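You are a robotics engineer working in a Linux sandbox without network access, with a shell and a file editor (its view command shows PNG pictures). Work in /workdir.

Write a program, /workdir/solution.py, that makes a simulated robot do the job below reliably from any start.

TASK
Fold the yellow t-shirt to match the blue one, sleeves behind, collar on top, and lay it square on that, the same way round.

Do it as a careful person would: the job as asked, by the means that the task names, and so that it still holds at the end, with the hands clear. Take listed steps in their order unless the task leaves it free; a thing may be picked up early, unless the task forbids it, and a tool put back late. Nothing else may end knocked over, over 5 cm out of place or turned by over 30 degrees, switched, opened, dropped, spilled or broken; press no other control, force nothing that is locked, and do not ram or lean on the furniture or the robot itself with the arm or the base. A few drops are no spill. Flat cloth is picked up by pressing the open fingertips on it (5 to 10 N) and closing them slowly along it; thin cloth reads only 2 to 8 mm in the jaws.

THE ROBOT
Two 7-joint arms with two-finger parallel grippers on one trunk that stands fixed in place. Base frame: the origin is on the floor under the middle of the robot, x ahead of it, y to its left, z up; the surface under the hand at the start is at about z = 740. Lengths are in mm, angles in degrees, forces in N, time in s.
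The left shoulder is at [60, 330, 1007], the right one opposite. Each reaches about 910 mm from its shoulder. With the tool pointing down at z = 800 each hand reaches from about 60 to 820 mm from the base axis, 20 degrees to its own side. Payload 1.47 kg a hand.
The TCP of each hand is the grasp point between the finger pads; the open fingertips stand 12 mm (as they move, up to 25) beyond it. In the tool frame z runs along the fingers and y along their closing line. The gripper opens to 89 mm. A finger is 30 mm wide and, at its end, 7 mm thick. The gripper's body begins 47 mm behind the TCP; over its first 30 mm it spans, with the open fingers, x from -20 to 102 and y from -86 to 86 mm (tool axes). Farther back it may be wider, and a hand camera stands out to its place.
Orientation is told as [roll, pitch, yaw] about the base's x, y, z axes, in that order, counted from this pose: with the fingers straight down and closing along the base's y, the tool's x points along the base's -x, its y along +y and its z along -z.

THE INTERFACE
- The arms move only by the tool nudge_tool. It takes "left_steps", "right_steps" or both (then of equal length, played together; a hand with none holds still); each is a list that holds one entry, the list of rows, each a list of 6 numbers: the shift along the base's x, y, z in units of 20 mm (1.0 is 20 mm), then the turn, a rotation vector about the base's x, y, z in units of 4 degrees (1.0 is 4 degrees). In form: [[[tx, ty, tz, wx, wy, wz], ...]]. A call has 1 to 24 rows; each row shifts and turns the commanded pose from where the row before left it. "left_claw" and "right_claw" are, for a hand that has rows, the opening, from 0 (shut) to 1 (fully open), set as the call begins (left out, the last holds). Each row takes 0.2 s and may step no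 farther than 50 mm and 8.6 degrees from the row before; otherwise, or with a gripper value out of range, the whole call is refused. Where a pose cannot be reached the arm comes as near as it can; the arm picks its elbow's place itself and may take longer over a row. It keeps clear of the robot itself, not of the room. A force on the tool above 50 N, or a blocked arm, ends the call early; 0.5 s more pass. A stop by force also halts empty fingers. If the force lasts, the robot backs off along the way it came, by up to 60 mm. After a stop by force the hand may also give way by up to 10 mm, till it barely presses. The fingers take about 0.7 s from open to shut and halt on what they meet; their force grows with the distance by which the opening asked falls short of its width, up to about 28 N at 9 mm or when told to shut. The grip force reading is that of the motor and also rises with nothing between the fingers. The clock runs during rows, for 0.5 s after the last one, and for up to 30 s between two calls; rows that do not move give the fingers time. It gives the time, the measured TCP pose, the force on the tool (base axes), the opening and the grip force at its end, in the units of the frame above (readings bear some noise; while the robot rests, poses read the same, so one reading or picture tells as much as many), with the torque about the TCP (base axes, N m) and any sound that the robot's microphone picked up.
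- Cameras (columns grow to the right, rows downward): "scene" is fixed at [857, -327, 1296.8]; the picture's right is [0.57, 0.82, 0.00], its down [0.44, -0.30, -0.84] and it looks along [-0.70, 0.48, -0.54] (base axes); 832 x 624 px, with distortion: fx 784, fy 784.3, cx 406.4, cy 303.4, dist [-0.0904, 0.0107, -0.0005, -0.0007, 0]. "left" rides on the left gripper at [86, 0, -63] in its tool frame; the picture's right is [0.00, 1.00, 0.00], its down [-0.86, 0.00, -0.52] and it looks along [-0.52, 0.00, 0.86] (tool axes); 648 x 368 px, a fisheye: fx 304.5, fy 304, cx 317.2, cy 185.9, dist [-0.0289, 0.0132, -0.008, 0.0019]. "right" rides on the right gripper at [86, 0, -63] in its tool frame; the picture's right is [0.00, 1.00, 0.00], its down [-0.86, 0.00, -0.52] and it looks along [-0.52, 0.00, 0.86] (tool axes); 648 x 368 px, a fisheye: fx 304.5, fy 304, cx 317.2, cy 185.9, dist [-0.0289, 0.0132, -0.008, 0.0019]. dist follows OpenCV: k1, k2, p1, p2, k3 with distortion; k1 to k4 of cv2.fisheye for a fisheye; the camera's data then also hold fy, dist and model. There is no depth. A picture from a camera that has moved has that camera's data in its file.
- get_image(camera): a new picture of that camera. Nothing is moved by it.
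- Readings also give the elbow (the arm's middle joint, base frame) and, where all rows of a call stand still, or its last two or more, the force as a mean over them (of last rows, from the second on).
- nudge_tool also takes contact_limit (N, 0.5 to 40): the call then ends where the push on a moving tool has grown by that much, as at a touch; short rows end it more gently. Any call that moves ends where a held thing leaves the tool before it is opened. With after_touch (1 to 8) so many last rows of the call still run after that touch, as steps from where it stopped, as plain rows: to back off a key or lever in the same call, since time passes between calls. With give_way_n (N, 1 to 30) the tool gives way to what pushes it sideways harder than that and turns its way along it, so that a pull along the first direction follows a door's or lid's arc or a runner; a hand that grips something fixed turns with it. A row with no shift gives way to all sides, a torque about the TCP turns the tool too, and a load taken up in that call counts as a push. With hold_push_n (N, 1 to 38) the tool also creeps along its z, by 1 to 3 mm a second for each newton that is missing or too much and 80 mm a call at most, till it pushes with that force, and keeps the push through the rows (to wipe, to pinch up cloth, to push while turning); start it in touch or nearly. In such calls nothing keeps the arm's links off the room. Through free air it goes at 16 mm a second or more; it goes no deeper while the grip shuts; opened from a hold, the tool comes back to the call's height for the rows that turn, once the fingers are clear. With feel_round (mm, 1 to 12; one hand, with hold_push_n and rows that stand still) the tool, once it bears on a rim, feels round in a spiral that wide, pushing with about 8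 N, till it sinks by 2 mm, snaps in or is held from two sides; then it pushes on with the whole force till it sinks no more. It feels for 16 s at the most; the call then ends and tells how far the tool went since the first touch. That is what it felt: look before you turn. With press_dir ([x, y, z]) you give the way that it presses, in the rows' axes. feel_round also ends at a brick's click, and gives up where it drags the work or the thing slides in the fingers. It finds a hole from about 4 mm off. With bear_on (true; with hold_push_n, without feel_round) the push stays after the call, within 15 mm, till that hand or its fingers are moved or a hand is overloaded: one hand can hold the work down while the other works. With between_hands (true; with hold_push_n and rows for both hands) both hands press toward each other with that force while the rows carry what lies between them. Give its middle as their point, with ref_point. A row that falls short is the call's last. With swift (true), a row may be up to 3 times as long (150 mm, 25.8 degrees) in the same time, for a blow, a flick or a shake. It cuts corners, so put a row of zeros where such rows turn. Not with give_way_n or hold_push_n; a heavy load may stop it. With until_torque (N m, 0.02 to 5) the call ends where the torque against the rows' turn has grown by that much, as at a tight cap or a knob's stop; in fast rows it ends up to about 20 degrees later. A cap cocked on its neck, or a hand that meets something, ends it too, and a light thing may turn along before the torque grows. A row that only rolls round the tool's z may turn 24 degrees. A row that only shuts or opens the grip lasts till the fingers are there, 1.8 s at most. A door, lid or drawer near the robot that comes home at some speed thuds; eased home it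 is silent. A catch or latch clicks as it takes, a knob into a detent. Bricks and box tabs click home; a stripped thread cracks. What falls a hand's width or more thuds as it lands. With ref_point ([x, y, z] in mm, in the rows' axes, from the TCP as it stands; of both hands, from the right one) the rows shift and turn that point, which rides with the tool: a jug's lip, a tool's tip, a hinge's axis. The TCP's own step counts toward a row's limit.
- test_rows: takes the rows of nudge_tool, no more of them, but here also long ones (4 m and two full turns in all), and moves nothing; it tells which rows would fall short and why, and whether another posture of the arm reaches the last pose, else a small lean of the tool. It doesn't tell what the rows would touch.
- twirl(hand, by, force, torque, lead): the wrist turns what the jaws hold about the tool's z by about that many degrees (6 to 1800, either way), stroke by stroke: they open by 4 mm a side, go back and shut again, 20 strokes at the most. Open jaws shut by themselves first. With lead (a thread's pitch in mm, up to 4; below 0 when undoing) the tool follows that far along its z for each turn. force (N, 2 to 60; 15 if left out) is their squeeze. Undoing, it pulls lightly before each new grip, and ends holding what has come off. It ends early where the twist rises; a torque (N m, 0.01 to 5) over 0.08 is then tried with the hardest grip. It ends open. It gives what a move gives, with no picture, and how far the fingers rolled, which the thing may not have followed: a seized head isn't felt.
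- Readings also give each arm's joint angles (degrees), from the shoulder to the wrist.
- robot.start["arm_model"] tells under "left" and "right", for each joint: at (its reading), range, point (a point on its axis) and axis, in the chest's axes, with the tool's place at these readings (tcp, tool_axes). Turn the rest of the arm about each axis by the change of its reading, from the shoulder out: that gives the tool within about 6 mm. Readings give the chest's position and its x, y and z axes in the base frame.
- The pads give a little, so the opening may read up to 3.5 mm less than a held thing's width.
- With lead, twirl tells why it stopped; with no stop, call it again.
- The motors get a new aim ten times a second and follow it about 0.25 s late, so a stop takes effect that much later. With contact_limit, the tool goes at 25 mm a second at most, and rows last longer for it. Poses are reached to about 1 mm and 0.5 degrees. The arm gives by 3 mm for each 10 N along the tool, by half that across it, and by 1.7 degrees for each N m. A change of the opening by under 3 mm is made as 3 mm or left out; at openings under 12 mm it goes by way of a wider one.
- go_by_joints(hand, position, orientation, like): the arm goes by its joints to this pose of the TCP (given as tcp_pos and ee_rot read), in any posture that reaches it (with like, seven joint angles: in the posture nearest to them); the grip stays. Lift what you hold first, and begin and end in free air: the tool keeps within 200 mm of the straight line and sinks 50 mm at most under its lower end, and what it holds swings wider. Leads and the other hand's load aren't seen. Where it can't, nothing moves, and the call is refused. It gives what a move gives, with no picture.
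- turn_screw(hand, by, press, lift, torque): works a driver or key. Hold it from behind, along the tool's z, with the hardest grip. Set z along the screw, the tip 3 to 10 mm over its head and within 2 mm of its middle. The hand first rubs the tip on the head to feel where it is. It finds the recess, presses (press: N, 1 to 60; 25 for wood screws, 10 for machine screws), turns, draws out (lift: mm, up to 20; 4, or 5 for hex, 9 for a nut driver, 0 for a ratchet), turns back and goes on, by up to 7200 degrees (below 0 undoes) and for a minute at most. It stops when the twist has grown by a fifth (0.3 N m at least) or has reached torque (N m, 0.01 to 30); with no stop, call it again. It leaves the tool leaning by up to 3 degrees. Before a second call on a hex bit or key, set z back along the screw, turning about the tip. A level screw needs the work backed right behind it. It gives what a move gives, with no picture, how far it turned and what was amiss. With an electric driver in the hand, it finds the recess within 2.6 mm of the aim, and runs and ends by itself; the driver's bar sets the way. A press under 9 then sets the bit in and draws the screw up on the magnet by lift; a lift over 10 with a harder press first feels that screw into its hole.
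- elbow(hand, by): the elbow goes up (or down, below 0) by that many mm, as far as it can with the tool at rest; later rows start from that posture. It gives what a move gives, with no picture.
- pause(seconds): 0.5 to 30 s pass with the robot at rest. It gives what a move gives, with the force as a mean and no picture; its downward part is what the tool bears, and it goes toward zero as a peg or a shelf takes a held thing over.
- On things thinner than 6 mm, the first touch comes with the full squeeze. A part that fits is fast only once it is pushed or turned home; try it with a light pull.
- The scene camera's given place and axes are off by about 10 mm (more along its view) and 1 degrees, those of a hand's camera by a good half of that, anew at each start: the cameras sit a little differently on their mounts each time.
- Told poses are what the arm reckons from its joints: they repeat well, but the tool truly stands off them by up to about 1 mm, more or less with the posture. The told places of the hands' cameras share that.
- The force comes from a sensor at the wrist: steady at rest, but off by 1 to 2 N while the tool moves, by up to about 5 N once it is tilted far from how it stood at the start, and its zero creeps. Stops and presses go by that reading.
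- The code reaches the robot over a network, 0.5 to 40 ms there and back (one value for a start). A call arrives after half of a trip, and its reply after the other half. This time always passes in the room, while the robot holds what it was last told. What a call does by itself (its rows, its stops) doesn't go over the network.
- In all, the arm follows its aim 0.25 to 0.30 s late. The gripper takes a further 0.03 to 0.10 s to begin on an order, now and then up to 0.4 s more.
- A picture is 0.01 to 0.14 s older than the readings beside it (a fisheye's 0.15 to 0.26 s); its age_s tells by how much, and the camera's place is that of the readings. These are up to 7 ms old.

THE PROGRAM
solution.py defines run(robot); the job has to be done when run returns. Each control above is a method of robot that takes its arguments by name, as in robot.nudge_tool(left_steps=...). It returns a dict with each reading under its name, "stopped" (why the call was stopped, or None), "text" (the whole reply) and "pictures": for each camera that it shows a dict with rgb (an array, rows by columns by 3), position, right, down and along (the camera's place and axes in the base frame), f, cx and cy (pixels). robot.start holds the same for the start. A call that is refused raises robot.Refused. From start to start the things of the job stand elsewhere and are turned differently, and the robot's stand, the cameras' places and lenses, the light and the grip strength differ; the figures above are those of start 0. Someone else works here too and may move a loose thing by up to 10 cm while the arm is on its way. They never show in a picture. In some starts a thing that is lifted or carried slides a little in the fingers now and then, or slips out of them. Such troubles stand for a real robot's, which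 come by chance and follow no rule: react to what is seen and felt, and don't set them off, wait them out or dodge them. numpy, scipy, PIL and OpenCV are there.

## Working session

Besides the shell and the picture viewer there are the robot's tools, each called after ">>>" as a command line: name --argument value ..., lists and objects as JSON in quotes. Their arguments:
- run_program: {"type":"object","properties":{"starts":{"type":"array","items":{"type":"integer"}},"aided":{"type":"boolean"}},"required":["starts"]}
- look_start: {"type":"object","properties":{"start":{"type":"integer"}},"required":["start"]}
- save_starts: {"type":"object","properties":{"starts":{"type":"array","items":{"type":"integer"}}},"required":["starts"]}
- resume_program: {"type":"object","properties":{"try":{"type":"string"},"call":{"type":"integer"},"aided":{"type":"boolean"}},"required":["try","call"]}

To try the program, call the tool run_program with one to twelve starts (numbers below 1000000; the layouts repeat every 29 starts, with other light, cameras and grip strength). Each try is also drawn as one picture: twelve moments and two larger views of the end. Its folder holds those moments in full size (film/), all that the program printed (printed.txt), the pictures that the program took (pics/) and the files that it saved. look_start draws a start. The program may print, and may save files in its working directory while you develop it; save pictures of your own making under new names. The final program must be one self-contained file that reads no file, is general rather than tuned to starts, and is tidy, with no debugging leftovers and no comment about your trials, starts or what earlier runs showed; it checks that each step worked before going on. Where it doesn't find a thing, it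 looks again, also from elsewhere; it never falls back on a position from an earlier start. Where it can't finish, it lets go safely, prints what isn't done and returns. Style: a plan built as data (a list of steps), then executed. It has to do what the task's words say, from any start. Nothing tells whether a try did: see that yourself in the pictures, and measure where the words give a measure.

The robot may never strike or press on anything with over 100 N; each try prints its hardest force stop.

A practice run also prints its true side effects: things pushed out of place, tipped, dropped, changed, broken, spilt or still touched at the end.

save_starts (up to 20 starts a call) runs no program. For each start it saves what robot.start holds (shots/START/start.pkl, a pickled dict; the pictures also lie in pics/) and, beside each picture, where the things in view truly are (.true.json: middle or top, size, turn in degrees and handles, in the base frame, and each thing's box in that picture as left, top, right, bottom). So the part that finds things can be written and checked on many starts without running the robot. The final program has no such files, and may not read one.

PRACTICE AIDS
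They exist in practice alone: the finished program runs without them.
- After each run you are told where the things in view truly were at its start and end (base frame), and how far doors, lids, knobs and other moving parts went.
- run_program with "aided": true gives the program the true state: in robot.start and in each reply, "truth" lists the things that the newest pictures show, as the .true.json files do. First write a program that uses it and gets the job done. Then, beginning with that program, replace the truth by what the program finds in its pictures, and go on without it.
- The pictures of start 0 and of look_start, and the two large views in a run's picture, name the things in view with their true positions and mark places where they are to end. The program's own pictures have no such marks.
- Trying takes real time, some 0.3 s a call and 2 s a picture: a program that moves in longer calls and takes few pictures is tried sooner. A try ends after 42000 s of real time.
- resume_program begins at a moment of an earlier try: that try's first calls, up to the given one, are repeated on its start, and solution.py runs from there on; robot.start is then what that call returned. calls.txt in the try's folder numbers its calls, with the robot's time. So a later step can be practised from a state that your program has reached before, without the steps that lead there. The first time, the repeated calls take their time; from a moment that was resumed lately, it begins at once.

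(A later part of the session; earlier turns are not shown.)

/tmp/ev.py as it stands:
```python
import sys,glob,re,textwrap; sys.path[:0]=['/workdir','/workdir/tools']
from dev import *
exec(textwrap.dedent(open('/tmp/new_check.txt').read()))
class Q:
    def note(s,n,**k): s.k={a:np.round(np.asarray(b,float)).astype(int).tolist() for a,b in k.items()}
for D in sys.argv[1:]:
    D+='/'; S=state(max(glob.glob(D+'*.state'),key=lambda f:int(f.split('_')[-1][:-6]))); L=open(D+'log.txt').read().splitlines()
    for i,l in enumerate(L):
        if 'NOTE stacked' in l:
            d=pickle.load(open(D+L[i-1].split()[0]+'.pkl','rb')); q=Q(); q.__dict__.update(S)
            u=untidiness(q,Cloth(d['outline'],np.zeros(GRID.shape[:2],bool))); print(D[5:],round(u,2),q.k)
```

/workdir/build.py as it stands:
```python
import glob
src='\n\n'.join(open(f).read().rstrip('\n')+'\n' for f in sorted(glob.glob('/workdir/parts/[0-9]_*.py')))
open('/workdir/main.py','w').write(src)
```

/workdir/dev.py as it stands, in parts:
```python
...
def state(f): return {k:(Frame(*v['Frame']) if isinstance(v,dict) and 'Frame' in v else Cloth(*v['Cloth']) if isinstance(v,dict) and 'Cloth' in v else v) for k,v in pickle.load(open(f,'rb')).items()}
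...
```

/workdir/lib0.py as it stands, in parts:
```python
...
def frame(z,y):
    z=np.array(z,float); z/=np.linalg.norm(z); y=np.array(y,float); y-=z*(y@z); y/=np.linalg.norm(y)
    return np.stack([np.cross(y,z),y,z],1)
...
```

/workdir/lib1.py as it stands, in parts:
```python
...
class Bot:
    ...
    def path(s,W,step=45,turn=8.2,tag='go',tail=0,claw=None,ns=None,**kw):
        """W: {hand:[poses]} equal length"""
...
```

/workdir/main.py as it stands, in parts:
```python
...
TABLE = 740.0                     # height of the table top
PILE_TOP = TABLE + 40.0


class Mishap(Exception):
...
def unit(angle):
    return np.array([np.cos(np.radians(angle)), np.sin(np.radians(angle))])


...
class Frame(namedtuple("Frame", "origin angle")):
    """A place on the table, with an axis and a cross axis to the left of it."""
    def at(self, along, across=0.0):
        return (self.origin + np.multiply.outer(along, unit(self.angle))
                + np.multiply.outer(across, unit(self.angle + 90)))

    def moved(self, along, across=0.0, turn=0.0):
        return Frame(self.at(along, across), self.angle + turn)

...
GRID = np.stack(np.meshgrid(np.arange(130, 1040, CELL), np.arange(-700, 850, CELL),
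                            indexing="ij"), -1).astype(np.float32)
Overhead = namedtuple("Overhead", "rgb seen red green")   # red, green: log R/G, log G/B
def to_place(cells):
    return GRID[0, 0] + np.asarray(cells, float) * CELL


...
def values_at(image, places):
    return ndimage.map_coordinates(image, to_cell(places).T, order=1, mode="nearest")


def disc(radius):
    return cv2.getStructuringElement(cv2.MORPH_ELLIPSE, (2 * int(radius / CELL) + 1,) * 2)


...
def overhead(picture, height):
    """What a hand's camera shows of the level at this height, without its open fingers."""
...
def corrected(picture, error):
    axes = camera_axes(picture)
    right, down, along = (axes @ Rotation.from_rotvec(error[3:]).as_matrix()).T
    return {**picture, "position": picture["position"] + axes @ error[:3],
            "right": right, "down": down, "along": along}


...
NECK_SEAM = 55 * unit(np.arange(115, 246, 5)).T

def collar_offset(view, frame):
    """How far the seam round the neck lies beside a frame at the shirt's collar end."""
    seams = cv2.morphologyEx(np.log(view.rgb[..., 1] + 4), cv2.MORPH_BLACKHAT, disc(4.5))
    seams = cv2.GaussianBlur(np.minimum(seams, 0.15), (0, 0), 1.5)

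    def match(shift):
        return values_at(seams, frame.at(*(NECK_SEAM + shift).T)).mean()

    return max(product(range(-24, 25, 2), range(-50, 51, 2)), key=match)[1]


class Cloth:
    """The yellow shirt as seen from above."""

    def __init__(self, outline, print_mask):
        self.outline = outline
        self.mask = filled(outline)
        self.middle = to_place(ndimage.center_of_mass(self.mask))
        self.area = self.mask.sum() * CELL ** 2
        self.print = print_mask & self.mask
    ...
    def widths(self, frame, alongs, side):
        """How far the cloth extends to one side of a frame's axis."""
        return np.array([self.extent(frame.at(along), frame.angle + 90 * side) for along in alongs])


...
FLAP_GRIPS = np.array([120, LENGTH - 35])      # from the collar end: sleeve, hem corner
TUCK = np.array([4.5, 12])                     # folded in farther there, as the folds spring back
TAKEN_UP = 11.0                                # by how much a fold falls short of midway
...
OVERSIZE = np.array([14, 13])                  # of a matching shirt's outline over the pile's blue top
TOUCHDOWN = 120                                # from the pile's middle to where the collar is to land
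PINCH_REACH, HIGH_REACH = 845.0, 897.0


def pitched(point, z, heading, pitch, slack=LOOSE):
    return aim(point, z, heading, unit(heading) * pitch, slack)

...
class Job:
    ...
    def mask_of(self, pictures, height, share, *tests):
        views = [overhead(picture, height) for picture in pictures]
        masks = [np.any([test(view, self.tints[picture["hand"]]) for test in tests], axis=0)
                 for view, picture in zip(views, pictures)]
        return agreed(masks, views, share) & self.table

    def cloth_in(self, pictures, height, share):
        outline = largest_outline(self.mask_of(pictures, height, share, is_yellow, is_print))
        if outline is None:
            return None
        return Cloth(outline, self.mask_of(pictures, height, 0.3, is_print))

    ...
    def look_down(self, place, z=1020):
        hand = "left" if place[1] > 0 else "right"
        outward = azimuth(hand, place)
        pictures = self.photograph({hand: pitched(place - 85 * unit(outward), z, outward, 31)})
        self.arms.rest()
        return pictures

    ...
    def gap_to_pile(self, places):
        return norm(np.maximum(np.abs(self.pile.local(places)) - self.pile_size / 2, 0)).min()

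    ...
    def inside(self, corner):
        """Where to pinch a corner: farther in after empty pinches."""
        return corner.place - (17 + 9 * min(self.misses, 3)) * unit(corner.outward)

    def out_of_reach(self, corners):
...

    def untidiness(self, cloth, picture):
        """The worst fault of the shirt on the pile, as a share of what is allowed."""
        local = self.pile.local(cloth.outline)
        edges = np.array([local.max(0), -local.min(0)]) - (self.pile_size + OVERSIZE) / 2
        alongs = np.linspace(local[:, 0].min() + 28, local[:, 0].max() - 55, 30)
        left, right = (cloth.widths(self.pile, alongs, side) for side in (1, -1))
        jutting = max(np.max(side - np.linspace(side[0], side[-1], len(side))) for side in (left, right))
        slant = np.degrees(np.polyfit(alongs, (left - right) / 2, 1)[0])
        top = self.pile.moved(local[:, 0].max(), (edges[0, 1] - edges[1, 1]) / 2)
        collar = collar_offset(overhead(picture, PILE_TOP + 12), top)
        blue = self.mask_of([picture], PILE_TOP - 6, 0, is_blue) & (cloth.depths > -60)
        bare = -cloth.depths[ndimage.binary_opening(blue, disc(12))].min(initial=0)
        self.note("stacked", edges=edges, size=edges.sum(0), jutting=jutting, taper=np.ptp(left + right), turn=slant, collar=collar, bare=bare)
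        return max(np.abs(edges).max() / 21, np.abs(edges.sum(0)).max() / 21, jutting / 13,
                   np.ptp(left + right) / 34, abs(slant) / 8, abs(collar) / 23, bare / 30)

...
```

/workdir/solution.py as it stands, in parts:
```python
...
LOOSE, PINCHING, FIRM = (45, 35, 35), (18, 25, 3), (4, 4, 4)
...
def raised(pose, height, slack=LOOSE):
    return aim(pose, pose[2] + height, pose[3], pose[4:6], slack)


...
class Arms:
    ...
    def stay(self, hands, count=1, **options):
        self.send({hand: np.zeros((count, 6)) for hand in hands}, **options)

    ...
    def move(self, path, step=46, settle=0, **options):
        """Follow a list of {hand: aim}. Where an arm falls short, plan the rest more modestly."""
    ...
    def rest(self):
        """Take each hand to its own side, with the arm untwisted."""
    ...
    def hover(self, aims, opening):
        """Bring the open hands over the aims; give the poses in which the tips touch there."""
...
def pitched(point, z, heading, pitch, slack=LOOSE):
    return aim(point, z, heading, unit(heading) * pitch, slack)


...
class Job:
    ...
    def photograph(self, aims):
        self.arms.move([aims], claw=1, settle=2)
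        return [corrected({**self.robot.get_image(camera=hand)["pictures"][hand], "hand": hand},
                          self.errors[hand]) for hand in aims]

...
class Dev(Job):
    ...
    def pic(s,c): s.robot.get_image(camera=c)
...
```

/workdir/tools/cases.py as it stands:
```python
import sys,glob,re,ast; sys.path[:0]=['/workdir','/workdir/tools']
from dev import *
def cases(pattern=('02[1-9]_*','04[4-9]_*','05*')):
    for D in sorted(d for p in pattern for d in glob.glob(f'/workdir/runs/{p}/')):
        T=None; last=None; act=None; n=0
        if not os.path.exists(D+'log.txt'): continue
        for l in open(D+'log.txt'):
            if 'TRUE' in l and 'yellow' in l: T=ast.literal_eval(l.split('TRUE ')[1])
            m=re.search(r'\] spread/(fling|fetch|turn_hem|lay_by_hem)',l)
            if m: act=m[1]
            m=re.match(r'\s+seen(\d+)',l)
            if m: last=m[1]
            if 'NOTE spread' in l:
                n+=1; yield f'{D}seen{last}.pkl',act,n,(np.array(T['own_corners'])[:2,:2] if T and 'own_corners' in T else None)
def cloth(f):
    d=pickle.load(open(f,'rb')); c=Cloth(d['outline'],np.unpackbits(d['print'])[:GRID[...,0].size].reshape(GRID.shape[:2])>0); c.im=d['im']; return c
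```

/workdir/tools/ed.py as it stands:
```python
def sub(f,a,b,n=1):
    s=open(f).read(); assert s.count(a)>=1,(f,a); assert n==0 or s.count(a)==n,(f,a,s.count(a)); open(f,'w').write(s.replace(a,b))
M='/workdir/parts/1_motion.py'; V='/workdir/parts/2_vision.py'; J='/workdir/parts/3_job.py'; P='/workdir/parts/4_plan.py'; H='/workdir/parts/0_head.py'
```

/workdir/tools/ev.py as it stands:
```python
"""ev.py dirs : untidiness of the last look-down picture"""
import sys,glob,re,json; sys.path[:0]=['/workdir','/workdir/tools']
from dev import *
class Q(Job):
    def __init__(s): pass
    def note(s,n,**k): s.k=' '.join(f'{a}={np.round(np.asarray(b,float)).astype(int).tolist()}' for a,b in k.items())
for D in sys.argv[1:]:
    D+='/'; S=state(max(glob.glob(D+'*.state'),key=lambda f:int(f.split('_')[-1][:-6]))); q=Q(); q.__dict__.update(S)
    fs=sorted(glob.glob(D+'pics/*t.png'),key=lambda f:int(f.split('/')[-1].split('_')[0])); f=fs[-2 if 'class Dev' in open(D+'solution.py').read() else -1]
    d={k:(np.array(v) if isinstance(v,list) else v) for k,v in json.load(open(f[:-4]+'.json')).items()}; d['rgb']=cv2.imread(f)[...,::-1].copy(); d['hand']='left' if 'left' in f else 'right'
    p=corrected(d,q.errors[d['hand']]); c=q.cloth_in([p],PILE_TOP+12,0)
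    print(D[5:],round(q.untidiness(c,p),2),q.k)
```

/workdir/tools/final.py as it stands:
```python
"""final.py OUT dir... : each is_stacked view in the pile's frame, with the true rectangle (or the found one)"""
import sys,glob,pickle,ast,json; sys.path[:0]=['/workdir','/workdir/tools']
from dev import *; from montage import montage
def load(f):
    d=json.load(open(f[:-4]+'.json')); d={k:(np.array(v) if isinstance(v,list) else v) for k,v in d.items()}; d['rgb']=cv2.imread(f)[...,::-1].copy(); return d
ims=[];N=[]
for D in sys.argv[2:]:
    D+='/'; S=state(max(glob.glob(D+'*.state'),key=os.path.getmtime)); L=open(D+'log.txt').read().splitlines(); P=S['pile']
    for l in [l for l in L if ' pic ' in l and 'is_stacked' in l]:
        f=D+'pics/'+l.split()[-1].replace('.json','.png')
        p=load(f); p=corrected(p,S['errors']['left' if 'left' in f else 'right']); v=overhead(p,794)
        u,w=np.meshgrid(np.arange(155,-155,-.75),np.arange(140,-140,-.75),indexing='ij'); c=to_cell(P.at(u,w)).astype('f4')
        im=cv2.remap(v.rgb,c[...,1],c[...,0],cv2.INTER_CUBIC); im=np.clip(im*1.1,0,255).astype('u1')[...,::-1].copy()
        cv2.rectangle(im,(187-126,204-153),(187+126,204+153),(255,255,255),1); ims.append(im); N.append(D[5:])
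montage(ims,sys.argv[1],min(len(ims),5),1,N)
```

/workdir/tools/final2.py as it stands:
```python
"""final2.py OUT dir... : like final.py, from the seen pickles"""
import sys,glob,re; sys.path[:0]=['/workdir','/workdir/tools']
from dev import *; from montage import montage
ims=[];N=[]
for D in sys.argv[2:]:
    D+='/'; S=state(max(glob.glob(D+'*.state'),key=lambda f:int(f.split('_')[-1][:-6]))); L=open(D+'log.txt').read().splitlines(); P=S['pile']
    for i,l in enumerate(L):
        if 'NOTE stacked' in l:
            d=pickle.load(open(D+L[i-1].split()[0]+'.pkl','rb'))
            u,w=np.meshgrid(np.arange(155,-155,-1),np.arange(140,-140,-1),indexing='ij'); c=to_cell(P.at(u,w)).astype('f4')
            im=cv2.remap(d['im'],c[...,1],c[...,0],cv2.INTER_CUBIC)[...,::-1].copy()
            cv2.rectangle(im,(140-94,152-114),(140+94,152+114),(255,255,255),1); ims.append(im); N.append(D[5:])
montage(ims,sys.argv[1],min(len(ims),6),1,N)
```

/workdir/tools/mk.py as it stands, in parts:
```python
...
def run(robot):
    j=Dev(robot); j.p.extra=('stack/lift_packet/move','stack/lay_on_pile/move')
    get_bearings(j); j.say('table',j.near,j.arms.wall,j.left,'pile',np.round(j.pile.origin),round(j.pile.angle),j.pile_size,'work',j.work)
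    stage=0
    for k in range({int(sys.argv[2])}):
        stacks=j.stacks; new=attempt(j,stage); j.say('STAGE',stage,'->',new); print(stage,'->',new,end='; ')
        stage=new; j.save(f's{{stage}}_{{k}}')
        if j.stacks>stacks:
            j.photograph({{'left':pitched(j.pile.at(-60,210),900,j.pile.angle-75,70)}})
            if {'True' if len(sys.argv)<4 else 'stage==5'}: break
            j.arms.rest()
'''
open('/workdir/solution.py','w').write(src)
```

```bash
cd /workdir && cat > /tmp/e2.py <<'E'
import sys; sys.path.insert(0,'/workdir/tools')
from ed import *
sub(J,"TUCK = np.array([4.5, 12])                     #","TUCK = np.array([4, 17])                       #")
sub(J,'''        """Where to pinch a corner: farther in after empty pinches."""
        return corner.place - (17 + 9 * min(self.misses, 3)) * unit(corner.outward)
''','''        """Where to pinch a corner: farther in after empty pinches, or to clear the pile's edge."""
        depths = 17 + 9 * min(self.misses, 3) + np.arange(0, 30, 4)
        points = Frame(corner.place, corner.outward).at(-depths)
        return min(points, key=lambda point: 0 < self.gap_to_pile(point) < 38)
''')
s=open(V).read(); a=s.index('def collar_offset'); b=s.index('class Cloth')
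s=s[:a]+'''def dark_lines(view):
    """How much darker seams and creases are than the cloth beside them."""
    logs = np.log(cv2.GaussianBlur(view.rgb[..., 1], (0, 0), 1.5) + 4)
    return cv2.morphologyEx(logs, cv2.MORPH_BLACKHAT, disc(7.5))


def collar_offset(lines, frame):
    """How far the seam round the neck lies beside a frame at the shirt's collar end."""
    def match(shift):
        return np.minimum(values_at(lines, frame.at(*(NECK_SEAM + shift).T)), 0.15).mean()

    return max(product(range(-24, 25, 2), range(-50, 51, 2)), key=match)[1]


'''+s[b:]; open(V,'w').write(s)
s=open(J).read(); a=s.index('    def untidiness'); b=s.index('    def note(')
s=s[:a]+'''    def outline_faults(self, cloth):
        """How far the outline of the shirt on the pile is from square and flush."""
        local = self.pile.local(cloth.outline)
        edges = np.array([local.max(0), -local.min(0)]) - (self.pile_size + OVERSIZE) / 2
        alongs = np.linspace(local[:, 0].min() + 28, local[:, 0].max() - 55, 30)
        sides = np.array([cloth.widths(self.pile, alongs, side) for side in (1, -1)])
        self.note("edges", edges=edges, size=edges.sum(0))
        return {"edges": np.abs(edges).max(),
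                "size": np.abs(edges.sum(0)).max(),
                "jutting": np.max(sides - np.linspace(sides[:, 0], sides[:, -1], len(alongs)).T),
                "taper": np.ptp(sides.sum(0)),
                "slant": abs(np.degrees(np.polyfit(alongs, (sides[0] - sides[1]) / 2, 1)[0]))}

    def surface_faults(self, cloth, picture):
        """How far the collar is off the middle, how creased the top is, and how much blue shows."""
        along, across = self.pile.local(cloth.outline).T
        top = self.pile.moved(along.max(), (across.min() + across.max()) / 2)
        lines = dark_lines(overhead(picture, STACK_TOP))
        plain = ndimage.binary_erosion(self.mask_of([picture], STACK_TOP, 0, is_yellow), disc(14))
        plain &= cloth.mask & (top.local(GRID)[..., 0] < -75)
        blue = self.mask_of([picture], PILE_TOP - 6, 0, is_blue) & (cloth.depths > -60)
        return {"collar": abs(collar_offset(lines, top)),
                "creases": 100 * np.sort(lines * plain, axis=None)[-60],
                "bare blue": np.max(-cloth.depths * ndimage.binary_opening(blue, disc(12)))}

    def is_stacked(self):
        """Whether the shirt lies on the pile face up, the same way round, and neatly."""
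        pictures = self.look_down(self.pile.origin, 1060)
        cloth = self.cloth_in(pictures, STACK_TOP, 0)
        if (cloth is None or not cloth.face_up
                or self.pile.local(to_place(ndimage.center_of_mass(cloth.print)))[0] > 0):
            return False
        faults = {**self.outline_faults(cloth), **self.surface_faults(cloth, *pictures)}
        self.note("stacked", **faults)
        leeway = min(0.94 + 0.06 * self.stacks, 1.3)
        untidy = [name for name, limit in NEAT.items() if faults[name] > leeway * limit]
        if untidy:
            print("not neat enough: " + ", ".join(untidy))
        return not untidy

'''+s[b:]; open(J,'w').write(s)
sub(J,'''PINCH_REACH, HIGH_REACH = 845.0, 897.0
''','''PINCH_REACH, HIGH_REACH = 845.0, 897.0
# Limits for the finished shirt; with each refolding they ease toward what the task allows.
NEAT = {"edges": 19, "size": 19, "jutting": 11.5, "taper": 30, "slant": 6.5, "collar": 19,
        "creases": 7.8, "bare blue": 28}
''')
sub(H,'''PILE_TOP = TABLE + 40.0
''','''PILE_TOP = TABLE + 40.0
STACK_TOP = PILE_TOP + 12.0       # level of the yellow shirt's outline on the pile
''')
E
python3 /tmp/e2.py && python3 build.py && python3 - <<'E'
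s=open('/workdir/tools/ev.py').read()
s=s[:s.index("    p=corrected(")]+'''    p=corrected(d,q.errors[d['hand']]); q.look_down=lambda *a:[p]; q.k=''; q.stacks=1
    ok=q.is_stacked(); print(D[5:],ok,q.k)
'''
open('/workdir/tools/ev.py','w').write(s)
E
sed -i 's/np.round(np.asarray(b,float)).astype(int).tolist()/np.round(np.asarray(b,float),1).tolist()/' tools/ev.py; python3 tools/ev.py runs/04[456]_*
```

```text
not neat enough: size
044_start118/ False edges=17.1 size=20.2 jutting=9.2 taper=21.0 slant=2.8 collar=12.0 creases=5.0 bare blue=0.0
044_start126/ True edges=10.6 size=8.9 jutting=4.0 taper=25.0 slant=3.7 collar=10.0 creases=5.7 bare blue=0.0
044_start128/ True edges=4.2 size=6.7 jutting=4.4 taper=19.0 slant=1.6 collar=2.0 creases=4.6 bare blue=0.0
not neat enough: collar
044_start129/ False edges=2.3 size=2.5 jutting=4.2 taper=21.0 slant=0.2 collar=26.0 creases=7.3 bare blue=0.0
044_start131/ True edges=13.6 size=6.0 jutting=1.1 taper=28.0 slant=4.8 collar=6.0 creases=5.6 bare blue=0.0
not neat enough: jutting
044_start132/ False edges=8.0 size=15.7 jutting=12.5 taper=28.0 slant=0.7 collar=12.0 creases=4.8 bare blue=0.0
044_start133/ True edges=6.7 size=3.3 jutting=4.2 taper=24.0 slant=2.2 collar=18.0 creases=4.2 bare blue=0.0
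044_start136/ True edges=2.8 size=1.2 jutting=2.6 taper=20.0 slant=0.8 collar=4.0 creases=4.8 bare blue=0.0
044_start139/ True edges=5.7 size=2.2 jutting=3.5 taper=18.0 slant=1.6 collar=6.0 creases=5.3 bare blue=0.0
044_start140/ True edges=11.7 size=5.6 jutting=10.6 taper=12.0 slant=2.9 collar=6.0 creases=4.6 bare blue=0.0
044_start143/ True edges=10.8 size=7.3 jutting=2.3 taper=16.0 slant=3.6 collar=10.0 creases=4.5 bare blue=0.0
not neat enough: collar
044_start144/ False edges=14.1 size=13.8 jutting=3.2 taper=28.0 slant=3.1 collar=32.0 creases=4.5 bare blue=0.0
not neat enough: collar
045_start145/ False edges=5.0 size=7.7 jutting=6.4 taper=17.0 slant=0.0 collar=20.0 creases=5.2 bare blue=0.0
045_start146/ True edges=3.2 size=3.3 jutting=5.2 taper=26.0 slant=1.1 collar=2.0 creases=5.1 bare blue=0.0
045_start148/ True edges=4.4 size=4.9 jutting=6.2 taper=20.0 slant=0.7 collar=8.0 creases=5.3 bare blue=0.0
045_start149/ False 
045_start150/ True edges=9.8 size=9.4 jutting=3.8 taper=16.0 slant=0.7 collar=0.0 creases=4.7 bare blue=0.0
not neat enough: creases
045_start151/ False edges=14.6 size=13.8 jutting=2.1 taper=16.0 slant=3.4 collar=18.0 creases=9.1 bare blue=0.0
045_start152/ True edges=11.1 size=9.6 jutting=3.6 taper=22.0 slant=2.8 collar=4.0 creases=5.3 bare blue=0.0
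045_start153/ True edges=7.3 size=6.0 jutting=3.3 taper=21.0 slant=3.2 collar=2.0 creases=5.9 bare blue=0.0
045_start154/ True edges=18.5 size=14.3 jutting=1.7 taper=16.0 slant=2.4 collar=10.0 creases=7.0 bare blue=0.0
045_start156/ True edges=9.8 size=6.5 jutting=5.2 taper=15.0 slant=1.1 collar=4.0 creases=5.2 bare blue=0.0
not neat enough: collar
045_start163/ False edges=10.3 size=8.3 jutting=1.0 taper=17.0 slant=6.4 collar=20.0 creases=6.0 bare blue=0.0
045_start164/ True edges=6.3 size=7.1 jutting=3.2 taper=25.0 slant=0.9 collar=12.0 creases=5.1 bare blue=0.0
046_start174/ True edges=6.2 size=5.1 jutting=2.8 taper=20.0 slant=4.0 collar=2.0 creases=5.5 bare blue=0.0
046_start176/ True edges=10.1 size=9.1 jutting=3.2 taper=17.0 slant=4.4 collar=6.0 creases=4.3 bare blue=0.0
046_start177/ True edges=7.3 size=7.4 jutting=6.7 taper=14.0 slant=0.8 collar=6.0 creases=5.4 bare blue=0.0
046_start178/ True edges=7.4 size=10.5 jutting=3.3 taper=21.0 slant=1.3 collar=12.0 creases=4.4 bare blue=0.0
not neat enough: jutting
046_start180/ False edges=12.7 size=9.4 jutting=12.9 taper=19.0 slant=4.5 collar=0.0 creases=4.7 bare blue=0.0
not neat enough: size
046_start191/ False edges=13.8 size=22.0 jutting=10.4 taper=18.0 slant=2.1 collar=4.0 creases=5.4 bare blue=0.0
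046_start192/ True edges=8.1 size=13.5 jutting=5.1 taper=10.0 slant=2.2 collar=6.0 creases=6.2 bare blue=0.0
046_start198/ True edges=4.4 size=6.8 jutting=6.0 taper=12.0 slant=1.0 collar=2.0 creases=5.5 bare blue=0.0
046_start202/ True edges=6.2 size=4.7 jutting=2.0 taper=17.0 slant=0.9 collar=4.0 creases=4.1 bare blue=0.0
046_start205/ True edges=8.7 size=2.6 jutting=5.8 taper=13.0 slant=2.6 collar=18.0 creases=4.6 bare blue=0.0
not neat enough: jutting
046_start207/ False edges=9.6 size=11.9 jutting=12.8 taper=20.0 slant=1.1 collar=16.0 creases=5.9 bare blue=0.0
not neat enough: creases
046_start220/ False edges=10.5 size=2.7 jutting=5.2 taper=24.0 slant=3.3 collar=4.0 creases=11.7 bare blue=0.0
```

```bash
cd /workdir && cat > /tmp/col.py <<'E'
import sys,glob,re,ast; sys.path[:0]=['/workdir','/workdir/tools']
from cases import *
E={}
for D in sorted(glob.glob('runs/04[456]_*/')+glob.glob('runs/02[56]_*/')):
    if not glob.glob(D+'*.state'): continue
    S=state(max(glob.glob(D+'*.state'),key=lambda f:int(f.split('_')[-1][:-6]))); L=open(D+'log.txt').read().splitlines(); P=S['pile']; T=None
    for i,l in enumerate(L):
        if 'TRUE' in l and 'yellow' in l: T=ast.literal_eval(l.split('TRUE ')[1])
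        if 'NOTE stacked' in l:
            c=cloth(D+L[i-1].split()[0]+'.pkl')
            loc=P.local(c.outline); mid=(loc[:,1].max()+loc[:,1].min())/2; F=P.moved(loc[:,0].max(),mid)
            t=None if T is None or 'neck' not in T else round(F.local(np.array(T['neck'][:2]))[1])
            lines=dark_lines(Overhead(c.im.astype('f4'),0,0,0)); out=[]
            for k,(m,hi) in enumerate([(-99,25),(6,25),(6,15)]):
                li=lines*(c.depths>m)
                s=max(product(range(-20,hi,2),range(-50,51,2)),key=lambda s:np.minimum(values_at(li,F.at(*(NECK_SEAM+s).T)),.15).mean()); out.append(s)
                if t is not None: E.setdefault(k,[]).append(s[1]-t)
            if np.ptp([o[1] for o in out])>2: print(D[5:],t,*out)
for k,v in E.items(): print(k,np.mean(v),np.std(v))
E
python3 /tmp/col.py
```

```text
025_start82/ -9 (24, -18) (0, -10) (0, -10)
026_start105/ -12 (16, -18) (0, -4) (0, -4)
026_start91/ -8 (20, -2) (22, 0) (10, -34)
044_start129/ -17 (20, -26) (22, -26) (8, -12)
044_start133/ -19 (24, -18) (8, -10) (8, -10)
044_start139/ 2 (18, -6) (18, -8) (8, 4)
044_start140/ -14 (24, -6) (24, -10) (4, 6)
045_start163/ None (24, 20) (4, -4) (4, -4)
046_start192/ -4 (22, 30) (4, -8) (4, -8)
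0 2.3421052631578947 7.36019277418263
1 1.9736842105263157 5.137513437581418
2 2.0789473684210527 6.95618459754517
```

```bash
cd /workdir && python3 - <<'E'
s=open('/tmp/col.py').read()
s=s.replace("lines=dark_lines(Overhead(c.im.astype('f4'),0,0,0)); out=[]","out=[]; g=c.im[...,1].astype('f4')")
s=s.replace("for k,(m,hi) in enumerate([(-99,25),(6,25),(6,15)]):\n                li=lines*(c.depths>m)",
"""for k,(w,sg,cap) in enumerate([(4.5,.9,.15),(4.5,.9,.08),(4.5,1.5,.08),(7.5,1.5,.08),(7.5,1.5,.05)]):
                hi=25; li=np.minimum(cv2.morphologyEx(np.log(cv2.GaussianBlur(g,(0,0),sg)+4),cv2.MORPH_BLACKHAT,disc(w))*(c.depths>6),cap)""")
open('/tmp/col.py','w').write(s)
E
python3 /tmp/col.py
```

```text
026_start111/ -6 (14, -10) (6, 6) (14, -10) (16, -6) (6, 8)
044_start139/ 2 (8, 4) (8, 4) (8, 4) (16, -6) (16, -6)
044_start140/ -14 (24, -12) (-2, -6) (24, -12) (4, 4) (6, 2)
045_start154/ None (14, -10) (4, 4) (14, -10) (4, 2) (4, 4)
045_start163/ None (4, -2) (4, -4) (4, -4) (4, -4) (4, -6)
046_start176/ -22 (-2, -20) (-2, -20) (0, -18) (0, -18) (4, -14)
046_start192/ -4 (4, -8) (4, -8) (4, -8) (4, -8) (-2, 0)
046_start192/ -5 (-8, 2) (-8, 2) (-8, 2) (8, 6) (-8, 0)
046_start198/ -4 (-2, -4) (-2, -4) (-2, -6) (10, 4) (-2, -4)
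046_start220/ -8 (6, -4) (-10, -8) (6, -4) (-10, -8) (-10, -8)
0 2.289473684210526 3.838228036455598
1 2.763157894736842 4.0551086073216975
2 2.289473684210526 3.892691497076636
3 2.763157894736842 4.997021273383595
4 3.0789473684210527 4.927802856976922
```

```bash
cd /workdir && cat > /tmp/e3.py <<'E'
import sys; sys.path.insert(0,'/workdir/tools')
from ed import *
sub(V,"def dark_lines(view):","def dark_lines(view, radius):")
sub(V,'"""How much darker seams and creases are than the cloth beside them."""','"""How much darker seams and creases are than the cloth within a radius of them."""')
sub(V,"cv2.MORPH_BLACKHAT, disc(7.5))","cv2.MORPH_BLACKHAT, disc(radius))")
sub(V,".T)), 0.15).mean()",".T)), 0.08).mean()")
sub(J,"        lines = dark_lines(overhead(picture, STACK_TOP))\n","        view = overhead(picture, STACK_TOP)\n")
sub(J,"collar_offset(lines, top)","collar_offset(dark_lines(view, 4.5) * (cloth.depths > 6), top)")
sub(J,"np.sort(lines * plain,","np.sort(dark_lines(view, 7.5) * plain,")
E
python3 /tmp/e3.py && python3 tools/mk.py dev 14 && python3 - <<'E'
s=open('/workdir/solution.py').read()
s=s.replace("            if True: break\n","""            j.arms.rest()
            for al in (40,-85):
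                h='right'; p=j.pile.at(al); t=j.arms.hover({h:pitched(p,815,j.pile.angle,45,PINCHING)},0.9)
                j.arms.move([{h:raised(t[h],18,FIRM)}])
                for _ in range(6):
                    j.arms.stay([h],3,hold_push_n=5,press_dir=[0,0,-1])
                    if j.arms.reading[h+'_ft_force'][2]>3.5: break
                j.pic('scene'); j.arms.move([{h:raised(t[h],120)}]); j.arms.rest(); j.pic('scene')
            j.look_down(j.pile.origin,1060); j.photograph({'left':pitched(j.pile.at(-60,210),900,j.pile.angle-75,70)})
            break
""")
open('/workdir/solution.py','w').write(s)
E
tail -22 solution.py; python3 tools/ev.py runs/046_start{174,220} runs/045_start163; python3 tools/t1.py 2
```

```text
def start_no(): return int(os.getcwd().split('start')[-1])

def run(robot):
    j=Dev(robot); j.p.extra=('stack/lift_packet/move','stack/lay_on_pile/move')
    get_bearings(j); j.say('table',j.near,j.arms.wall,j.left,'pile',np.round(j.pile.origin),round(j.pile.angle),j.pile_size,'work',j.work)
    stage=0
    for k in range(14):
        stacks=j.stacks; new=attempt(j,stage); j.say('STAGE',stage,'->',new); print(stage,'->',new,end='; ')
        stage=new; j.save(f's{stage}_{k}')
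        if j.stacks>stacks:
            j.photograph({'left':pitched(j.pile.at(-60,210),900,j.pile.angle-75,70)})
            j.arms.rest()
            for al in (40,-85):
                h='right'; p=j.pile.at(al); t=j.arms.hover({h:pitched(p,815,j.pile.angle,45,PINCHING)},0.9)
                j.arms.move([{h:raised(t[h],18,FIRM)}])
                for _ in range(6):
                    j.arms.stay([h],3,hold_push_n=5,press_dir=[0,0,-1])
                    if j.arms.reading[h+'_ft_force'][2]>3.5: break
                j.pic('scene'); j.arms.move([{h:raised(t[h],120)}]); j.arms.rest(); j.pic('scene')
            j.look_down(j.pile.origin,1060); j.photograph({'left':pitched(j.pile.at(-60,210),900,j.pile.angle-75,70)})
            break
            j.arms.rest()
046_start174/ True edges=6.2 size=5.1 jutting=2.8 taper=20.0 slant=4.0 collar=2.0 creases=5.5 bare blue=0.0
not neat enough: creases
046_start220/ False edges=10.5 size=2.7 jutting=5.2 taper=24.0 slant=3.3 collar=4.0 creases=11.7 bare blue=0.0
045_start163/ True edges=10.3 size=8.3 jutting=1.0 taper=17.0 slant=6.4 collar=4.0 creases=6.0 bare blue=0.0
2 table 349 pile [ 580. -103.] 0 work Frame(origin=array([359., 240.]), angle=-10) 16
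not neat enough: collar, creases
False
36
```

>>> run_program --starts '[236,249,234,233,237,239,241,243,246,250,253,257]' --aided true

```text
start 236: the program ran to its end; ended at 537 s after 264 calls; force stops 0; side effects: none; picture: runs/047_start236/film.png
truly, at the start (base frame, mm): yellow t-shirt middle [552.0, 237.0, 766.0], its own corners (two of the hem, then the upper outer ends) [[569.0, 228.0, 741.0], [543.0, 290.0, 741.0], [526.0, 328.0, 745.0], [608.0, 156.0, 741.0]], the middle of its top edge [566.0, 351.0, 741.0], 24% lying open; folded blue t-shirt middle [570.0, 16.0, 771.0], turned -118.0 degrees; folded green t-shirt middle [579.0, 19.0, 750.0], turned -121.0 degrees
truly, at the end (base frame, mm): yellow t-shirt middle [576.0, 21.0, 797.0], its own corners (two of the hem, then the upper outer ends) [[654.0, 35.0, 793.0], [616.0, -37.0, 791.0], [596.0, -19.0, 792.0], [624.0, 54.0, 800.0]], the middle of its top edge [690.0, -19.0, 771.0], 28% lying open; folded blue t-shirt middle [570.0, 16.0, 771.0], turned -118.0 degrees; folded green t-shirt middle [579.0, 19.0, 750.0], turned -121.0 degrees
0 -> 0; 0 -> 0; 0 -> 1; 1 -> 2; 2 -> 3; fold the hem up: the left hand has no hold of the cloth
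3 -> 3; 3 -> 4; not neat enough: collar
4 -> 0;

start 249: the program ran to its end; ended at 499 s after 246 calls; force stops 0; side effects: none; picture: runs/047_start249/film.png
truly, at the start (base frame, mm): yellow t-shirt middle [377.0, 361.0, 766.0], its own corners (two of the hem, then the upper outer ends) [[394.0, 352.0, 741.0], [368.0, 414.0, 741.0], [351.0, 452.0, 745.0], [432.0, 279.0, 741.0]], the middle of its top edge [392.0, 475.0, 741.0], 24% lying open; folded blue t-shirt middle [461.0, 20.0, 771.0], turned -73.0 degrees; folded green t-shirt middle [470.0, 31.0, 750.0], turned -75.0 degrees
truly, at the end (base frame, mm): yellow t-shirt middle [462.0, 19.0, 798.0], its own corners (two of the hem, then the upper outer ends) [[499.0, 106.0, 787.0], [538.0, -14.0, 783.0], [532.0, -23.0, 790.0], [472.0, 65.0, 790.0]], the middle of its top edge [571.0, 71.0, 774.0], 30% lying open; folded blue t-shirt middle [461.0, 20.0, 771.0], turned -73.0 degrees; folded green t-shirt middle [470.0, 31.0, 750.0], turned -75.0 degrees
0 -> 0; 0 -> 0; 0 -> 1; 1 -> 2; 2 -> 3; 3 -> 4; 4 -> 5;

start 234: the program ran to its end; ended at 517 s after 258 calls; force stops 0; side effects: none; picture: runs/047_start234/film.png
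truly, at the start (base frame, mm): yellow t-shirt middle [601.0, 139.0, 766.0], its own corners (two of the hem, then the upper outer ends) [[617.0, 128.0, 741.0], [598.0, 192.0, 741.0], [585.0, 232.0, 745.0], [647.0, 52.0, 741.0]], the middle of its top edge [629.0, 250.0, 741.0], 24% lying open; folded blue t-shirt middle [584.0, -102.0, 771.0], turned -90.0 degrees; folded green t-shirt middle [594.0, -100.0, 750.0], turned -93.0 degrees
truly, at the end (base frame, mm): yellow t-shirt middle [579.0, -89.0, 799.0], its own corners (two of the hem, then the upper outer ends) [[662.0, -50.0, 783.0], [639.0, -143.0, 789.0], [626.0, -87.0, 793.0], [598.0, -77.0, 798.0]], the middle of its top edge [696.0, -64.0, 783.0], 26% lying open; folded blue t-shirt middle [584.0, -102.0, 771.0], turned -90.0 degrees; folded green t-shirt middle [594.0, -100.0, 750.0], turned -93.0 degrees
0 -> 0; 0 -> 0; 0 -> 1; 1 -> 2; 2 -> 3; 3 -> 4; not neat enough: collar
4 -> 0;

start 233: the program ran to its end; ended at 484 s after 225 calls; force stops 0; side effects: none; picture: runs/047_start233/film.png
truly, at the start (base frame, mm): yellow t-shirt middle [490.0, 69.0, 766.0], its own corners (two of the hem, then the upper outer ends) [[509.0, 70.0, 741.0], [456.0, 110.0, 741.0], [422.0, 135.0, 745.0], [579.0, 26.0, 741.0]], the middle of its top edge [446.0, 175.0, 741.0], 24% lying open; folded blue t-shirt middle [508.0, -228.0, 771.0], turned -117.0 degrees; folded green t-shirt middle [516.0, -224.0, 750.0], turned -120.0 degrees
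truly, at the end (base frame, mm): yellow t-shirt middle [500.0, -227.0, 797.0], its own corners (two of the hem, then the upper outer ends) [[598.0, -227.0, 791.0], [553.0, -302.0, 786.0], [553.0, -253.0, 785.0], [536.0, -226.0, 796.0]], the middle of its top edge [600.0, -278.0, 783.0], 27% lying open; folded blue t-shirt middle [508.0, -228.0, 771.0], turned -117.0 degrees; folded green t-shirt middle [516.0, -224.0, 750.0], turned -120.0 degrees
0 -> 0; 0 -> 0; 0 -> 1; 1 -> 2; 2 -> 3; 3 -> 4; 4 -> 5;

start 237: the program ran to its end; ended at 465 s after 226 calls; force stops 0; side effects: none; picture: runs/047_start237/film.png
truly, at the start (base frame, mm): yellow t-shirt middle [474.0, 136.0, 766.0], its own corners (two of the hem, then the upper outer ends) [[493.0, 132.0, 741.0], [451.0, 184.0, 741.0], [425.0, 217.0, 745.0], [550.0, 72.0, 741.0]], the middle of its top edge [458.0, 250.0, 741.0], 24% lying open; folded blue t-shirt middle [463.0, -223.0, 771.0], turned -98.0 degrees; folded green t-shirt middle [473.0, -226.0, 750.0], turned -101.0 degrees
truly, at the end (base frame, mm): yellow t-shirt middle [451.0, -225.0, 796.0], its own corners (two of the hem, then the upper outer ends) [[532.0, -194.0, 786.0], [532.0, -261.0, 787.0], [488.0, -256.0, 792.0], [479.0, -237.0, 801.0]], the middle of its top edge [569.0, -247.0, 783.0], 27% lying open; folded blue t-shirt middle [463.0, -223.0, 771.0], turned -98.0 degrees; folded green t-shirt middle [473.0, -227.0, 750.0], turned -101.0 degrees
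0 -> 0; 0 -> 0; 0 -> 1; 1 -> 2; 2 -> 3; 3 -> 4; 4 -> 5;

start 239: the program ran to its end; ended at 466 s after 227 calls; force stops 0; side effects: none; picture: runs/047_start239/film.png
truly, at the start (base frame, mm): yellow t-shirt middle [622.0, 155.0, 766.0], its own corners (two of the hem, then the upper outer ends) [[640.0, 150.0, 741.0], [600.0, 204.0, 741.0], [575.0, 237.0, 745.0], [695.0, 89.0, 741.0]], the middle of its top edge [609.0, 269.0, 741.0], 24% lying open; folded blue t-shirt middle [589.0, -148.0, 771.0], turned -60.0 degrees; folded green t-shirt middle [595.0, -143.0, 750.0], turned -62.0 degrees
truly, at the end (base frame, mm): yellow t-shirt middle [588.0, -150.0, 796.0], its own corners (two of the hem, then the upper outer ends) [[623.0, -84.0, 783.0], [672.0, -169.0, 785.0], [630.0, -168.0, 795.0], [608.0, -92.0, 801.0]], the middle of its top edge [684.0, -74.0, 778.0], 29% lying open; folded blue t-shirt middle [589.0, -148.0, 771.0], turned -60.0 degrees; folded green t-shirt middle [595.0, -143.0, 750.0], turned -62.0 degrees
0 -> 0; 0 -> 0; 0 -> 1; 1 -> 2; 2 -> 3; 3 -> 4; 4 -> 5;

start 241: the program ran to its end; ended at 470 s after 227 calls; force stops 0; side effects: none; picture: runs/047_start241/film.png
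truly, at the start (base frame, mm): yellow t-shirt middle [498.0, 78.0, 766.0], its own corners (two of the hem, then the upper outer ends) [[517.0, 75.0, 741.0], [472.0, 124.0, 741.0], [443.0, 155.0, 745.0], [578.0, 20.0, 741.0]], the middle of its top edge [474.0, 190.0, 741.0], 24% lying open; folded blue t-shirt middle [464.0, -253.0, 771.0], turned -98.0 degrees; folded green t-shirt middle [474.0, -257.0, 750.0], turned -100.0 degrees
truly, at the end (base frame, mm): yellow t-shirt middle [464.0, -254.0, 796.0], its own corners (two of the hem, then the upper outer ends) [[535.0, -232.0, 783.0], [525.0, -300.0, 788.0], [504.0, -278.0, 790.0], [480.0, -272.0, 800.0]], the middle of its top edge [583.0, -265.0, 774.0], 27% lying open; folded blue t-shirt middle [464.0, -252.0, 771.0], turned -98.0 degrees; folded green t-shirt middle [474.0, -255.0, 750.0], turned -101.0 degrees
0 -> 0; 0 -> 0; 0 -> 1; 1 -> 2; 2 -> 3; 3 -> 4; 4 -> 5;

start 243: the program ran to its end; ended at 469 s after 225 calls; force stops 0; side effects: none; picture: runs/047_start243/film.png
truly, at the start (base frame, mm): yellow t-shirt middle [487.0, 11.0, 766.0], its own corners (two of the hem, then the upper outer ends) [[504.0, 1.0, 741.0], [480.0, 64.0, 741.0], [465.0, 103.0, 745.0], [540.0, -73.0, 741.0]], the middle of its top edge [506.0, 124.0, 741.0], 24% lying open; folded blue t-shirt middle [463.0, -257.0, 771.0], turned -110.0 degrees; folded green t-shirt middle [473.0, -254.0, 750.0], turned -113.0 degrees
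truly, at the end (base frame, mm): yellow t-shirt middle [451.0, -253.0, 798.0], its own corners (two of the hem, then the upper outer ends) [[544.0, -246.0, 785.0], [507.0, -310.0, 786.0], [470.0, -301.0, 799.0], [498.0, -261.0, 793.0]], the middle of its top edge [559.0, -301.0, 783.0], 27% lying open; folded blue t-shirt middle [463.0, -257.0, 771.0], turned -110.0 degrees; folded green t-shirt middle [473.0, -254.0, 750.0], turned -113.0 degrees
0 -> 0; 0 -> 0; 0 -> 1; 1 -> 2; 2 -> 3; 3 -> 4; not neat enough: taper
4 -> 0;

start 246: the program ran to its end; ended at 469 s after 231 calls; force stops 0; side effects: none; picture: runs/047_start246/film.png
truly, at the start (base frame, mm): yellow t-shirt middle [469.0, 110.0, 766.0], its own corners (two of the hem, then the upper outer ends) [[488.0, 112.0, 741.0], [434.0, 150.0, 741.0], [399.0, 174.0, 745.0], [559.0, 70.0, 741.0]], the middle of its top edge [422.0, 215.0, 741.0], 24% lying open; folded blue t-shirt middle [471.0, -257.0, 771.0], turned -90.0 degrees; folded green t-shirt middle [481.0, -254.0, 750.0], turned -93.0 degrees
truly, at the end (base frame, mm): yellow t-shirt middle [464.0, -265.0, 798.0], its own corners (two of the hem, then the upper outer ends) [[544.0, -222.0, 787.0], [527.0, -298.0, 793.0], [510.0, -298.0, 789.0], [515.0, -274.0, 805.0]], the middle of its top edge [584.0, -267.0, 783.0], 27% lying open; folded blue t-shirt middle [471.0, -257.0, 771.0], turned -90.0 degrees; folded green t-shirt middle [481.0, -254.0, 750.0], turned -93.0 degrees
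0 -> 0; 0 -> 0; 0 -> 1; 1 -> 2; 2 -> 3; 3 -> 4; 4 -> 5;

start 250: the program ran to its end; ended at 475 s after 242 calls; force stops 0; side effects: none; picture: runs/047_start250/film.png
truly, at the start (base frame, mm): yellow t-shirt middle [478.0, -27.0, 766.0], its own corners (two of the hem, then the upper outer ends) [[497.0, -29.0, 741.0], [450.0, 19.0, 741.0], [420.0, 48.0, 745.0], [560.0, -82.0, 741.0]], the middle of its top edge [449.0, 85.0, 741.0], 24% lying open; folded blue t-shirt middle [619.0, -328.0, 771.0], turned -116.0 degrees; folded green t-shirt middle [628.0, -324.0, 750.0], turned -118.0 degrees
truly, at the end (base frame, mm): yellow t-shirt middle [598.0, -315.0, 797.0], its own corners (two of the hem, then the upper outer ends) [[681.0, -305.0, 788.0], [644.0, -366.0, 784.0], [610.0, -361.0, 800.0], [652.0, -299.0, 794.0]], the middle of its top edge [702.0, -381.0, 784.0], 29% lying open; folded blue t-shirt middle [619.0, -328.0, 771.0], turned -116.0 degrees; folded green t-shirt middle [628.0, -324.0, 750.0], turned -118.0 degrees
0 -> 0; 0 -> 0; 0 -> 1; 1 -> 2; 2 -> 3; 3 -> 4; 4 -> 5;

start 253: the program ran to its end; ended at 478 s after 237 calls; force stops 0; side effects: none; picture: runs/047_start253/film.png
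truly, at the start (base frame, mm): yellow t-shirt middle [507.0, 125.0, 766.0], its own corners (two of the hem, then the upper outer ends) [[524.0, 118.0, 741.0], [494.0, 177.0, 741.0], [475.0, 215.0, 745.0], [568.0, 48.0, 741.0]], the middle of its top edge [514.0, 240.0, 741.0], 24% lying open; folded blue t-shirt middle [488.0, -273.0, 771.0], turned -96.0 degrees; folded green t-shirt middle [498.0, -276.0, 750.0], turned -99.0 degrees
truly, at the end (base frame, mm): yellow t-shirt middle [473.0, -267.0, 795.0], its own corners (two of the hem, then the upper outer ends) [[564.0, -196.0, 785.0], [542.0, -288.0, 792.0], [491.0, -323.0, 792.0], [517.0, -286.0, 804.0]], the middle of its top edge [590.0, -294.0, 783.0], 30% lying open; folded blue t-shirt middle [488.0, -270.0, 771.0], turned -96.0 degrees; folded green t-shirt middle [498.0, -273.0, 750.0], turned -99.0 degrees
0 -> 0; 0 -> 0; 0 -> 1; 1 -> 2; 2 -> 3; 3 -> 4; 4 -> 5;

start 257: the program ran to its end; ended at 462 s after 226 calls; force stops 0; side effects: none; picture: runs/047_start257/film.png
truly, at the start (base frame, mm): yellow t-shirt middle [558.0, 128.0, 766.0], its own corners (two of the hem, then the upper outer ends) [[575.0, 120.0, 741.0], [548.0, 181.0, 741.0], [530.0, 219.0, 745.0], [616.0, 48.0, 741.0]], the middle of its top edge [571.0, 243.0, 741.0], 24% lying open; folded blue t-shirt middle [450.0, -257.0, 771.0], turned -88.0 degrees; folded green t-shirt middle [461.0, -252.0, 750.0], turned -90.0 degrees
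truly, at the end (base frame, mm): yellow t-shirt middle [431.0, -259.0, 797.0], its own corners (two of the hem, then the upper outer ends) [[484.0, -203.0, 796.0], [506.0, -320.0, 788.0], [493.0, -255.0, 784.0], [487.0, -296.0, 803.0]], the middle of its top edge [550.0, -250.0, 783.0], 27% lying open; folded blue t-shirt middle [450.0, -257.0, 771.0], turned -88.0 degrees; folded green t-shirt middle [461.0, -252.0, 750.0], turned -90.0 degrees
0 -> 0; 0 -> 0; 0 -> 1; 1 -> 2; 2 -> 3; 3 -> 4; not neat enough: creases
4 -> 0;
```

```bash
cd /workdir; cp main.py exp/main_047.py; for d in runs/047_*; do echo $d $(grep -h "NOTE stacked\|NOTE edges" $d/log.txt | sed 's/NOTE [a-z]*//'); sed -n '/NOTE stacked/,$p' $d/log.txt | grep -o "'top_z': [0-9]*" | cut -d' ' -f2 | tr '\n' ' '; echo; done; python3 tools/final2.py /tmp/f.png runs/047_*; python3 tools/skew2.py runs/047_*
```

```text
runs/047_start233 edges=[[1, -8], [-6, 6]] size=[-5, -1] edges=8 size=5 jutting=2 taper=20 slant=4 collar=8 creases=7 bare blue=0
821 822 822 822 822 
runs/047_start234 edges=[[5, 13], [-11, -19]] size=[-6, -6] edges=19 size=6 jutting=3 taper=15 slant=5 collar=30 creases=5 bare blue=0
826 826 826 826 826 
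runs/047_start236 edges=[[11, 7], [-17, -3]] size=[-6, 4] edges=17 size=6 jutting=11 taper=14 slant=5 collar=20 creases=5 bare blue=0
816 820 820 820 
runs/047_start237 edges=[[-1, -8], [-2, 4]] size=[-3, -4] edges=8 size=4 jutting=3 taper=20 slant=0 collar=0 creases=5 bare blue=0
817 817 817 817 817 
runs/047_start239 edges=[[6, 3], [-8, 3]] size=[-2, 5] edges=8 size=5 jutting=7 taper=21 slant=0 collar=12 creases=7 bare blue=0
819 820 820 820 820 
runs/047_start241 edges=[[5, -1], [-13, -3]] size=[-9, -3] edges=13 size=9 jutting=2 taper=22 slant=2 collar=2 creases=5 bare blue=0
818 818 818 818 818 
runs/047_start243 edges=[[-4, -6], [0, 6]] size=[-4, 0] edges=6 size=4 jutting=5 taper=33 slant=4 collar=2 creases=7 bare blue=0
821 821 821 821 821 
runs/047_start246 edges=[[1, -12], [-6, 1]] size=[-4, -11] edges=12 size=11 jutting=4 taper=23 slant=0 collar=0 creases=4 bare blue=0
822 824 824 824 824 
runs/047_start249 edges=[[2, 9], [-12, 9]] size=[-10, 19] edges=12 size=19 jutting=4 taper=22 slant=1 collar=14 creases=4 bare blue=0
821 821 821 821 
runs/047_start250 edges=[[-3, -1], [12, 2]] size=[9, 2] edges=12 size=9 jutting=7 taper=14 slant=5 collar=14 creases=6 bare blue=0
824 823 820 821 821 
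runs/047_start253 edges=[[-1, 14], [2, 3]] size=[1, 17] edges=14 size=17 jutting=8 taper=25 slant=2 collar=14 creases=5 bare blue=0
814 817 817 817 817 
runs/047_start257 edges=[[-2, 3], [7, -2]] size=[5, 1] edges=7 size=5 jutting=5 taper=25 slant=2 collar=4 creases=8 bare blue=0
817 817 816 816 816 
047_253 n0   1 dn  -9 dh  24 dep 210 hemdep 185,169 hem0 -95,23 -69,-16 w 6.6/7.7 z 756/755 fold [212, 216, 213] size [210, 185] dang 4.0 more 1 top 780.0
047_243 n0  -1 dn  -7 dh   6 dep 200 hemdep 182,177 hem0 -91,9 -84,-7 w 7.3/6.8 z 756/753 fold [206, 207, 207] size [204, 172] dang 0.0 more 0 top 784.0
047_250 n0  -1 dn  -6 dh  21 dep 209 hemdep 180,174 hem0 -79,18 -81,-26 w 8.0/6.4 z 756/753 fold [215, 216, 215] size [215, 171] dang -2.0 more 0 top 782.0
047_237 n0   6 dn  -2 dh  12 dep 204 hemdep 188,188 hem0 -102,8 -90,-21 w 6.4/6.4 z 754/756 fold [205, 208, 209] size [212, 171] dang 5.0 more 0 top 780.0
047_246 n0  -6 dn  -1 dh   6 dep 212 hemdep 188,176 hem0 -97,9 -63,-27 w 6.1/6.1 z 752/756 fold [211, 213, 211] size [215, 166] dang 0.5 more 1 top 782.0
047_233 n0  -2 dn   6 dh   5 dep 208 hemdep 186,192 hem0 -91,12 -89,-10 w 6.0/7.3 z 756/756 fold [206, 207, 208] size [209, 173] dang -1.0 more 0 top 782.0
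047_239 n0   0 dn   7 dh  -3 dep 219 hemdep 183,179 hem0 -77,-4 -74,-15 w 7.2/5.9 z 755/756 fold [210, 213, 212] size [218, 170] dang -5.0 more 0 top 779.0
047_257 n0 -11 dn   8 dh -10 dep 206 hemdep 142,194 hem0 -45,40 -95,-24 w 7.0/7.0 z 755/756 fold [210, 213, 214] size [216, 169] dang -3.0 more 0 top 783.0
047_249 n0  -5 dn  11 dh  23 dep 215 hemdep 192,181 hem0 -86,-2 -72,-26 w 8.4/6.8 z 756/755 fold [212, 213, 213] size [211, 179] dang 0.0 more 0 top 778.0
047_241 n0  -8 dn  18 dh  -1 dep 206 hemdep 180,175 hem0 -95,0 -69,-2 w 7.1/7.1 z 752/756 fold [203, 205, 207] size [204, 178] dang -0.5 more 0 top 783.0
047_234 n0   2 dn  25 dh  12 dep 210 hemdep 190,176 hem0 -87,14 -70,-17 w 8.4/5.3 z 756/753 fold [208, 210, 205] size [212, 180] dang -4.0 more 0 top 789.0
047_236 n0  -7 dn  27 dh   9 dep 212 hemdep 168,170 hem0 -79,17 -72,-18 w 7.6/7.6 z 755/757 fold [200, 201, 201] size [210, 176] dang -4.0 more 0 top 782.0Traceback (most recent call last):
  File "/workdir/tools/final2.py", line 9, in <module>
    d=pickle.load(open(D+L[i-1].split()[0]+'.pkl','rb'))
                  ~~~~^^^^^^^^^^^^^^^^^^^^^^^^^^^^^^^^^
FileNotFoundError: [Errno 2] No such file or directory: 'runs/047_start233/NOTE.pkl'
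```

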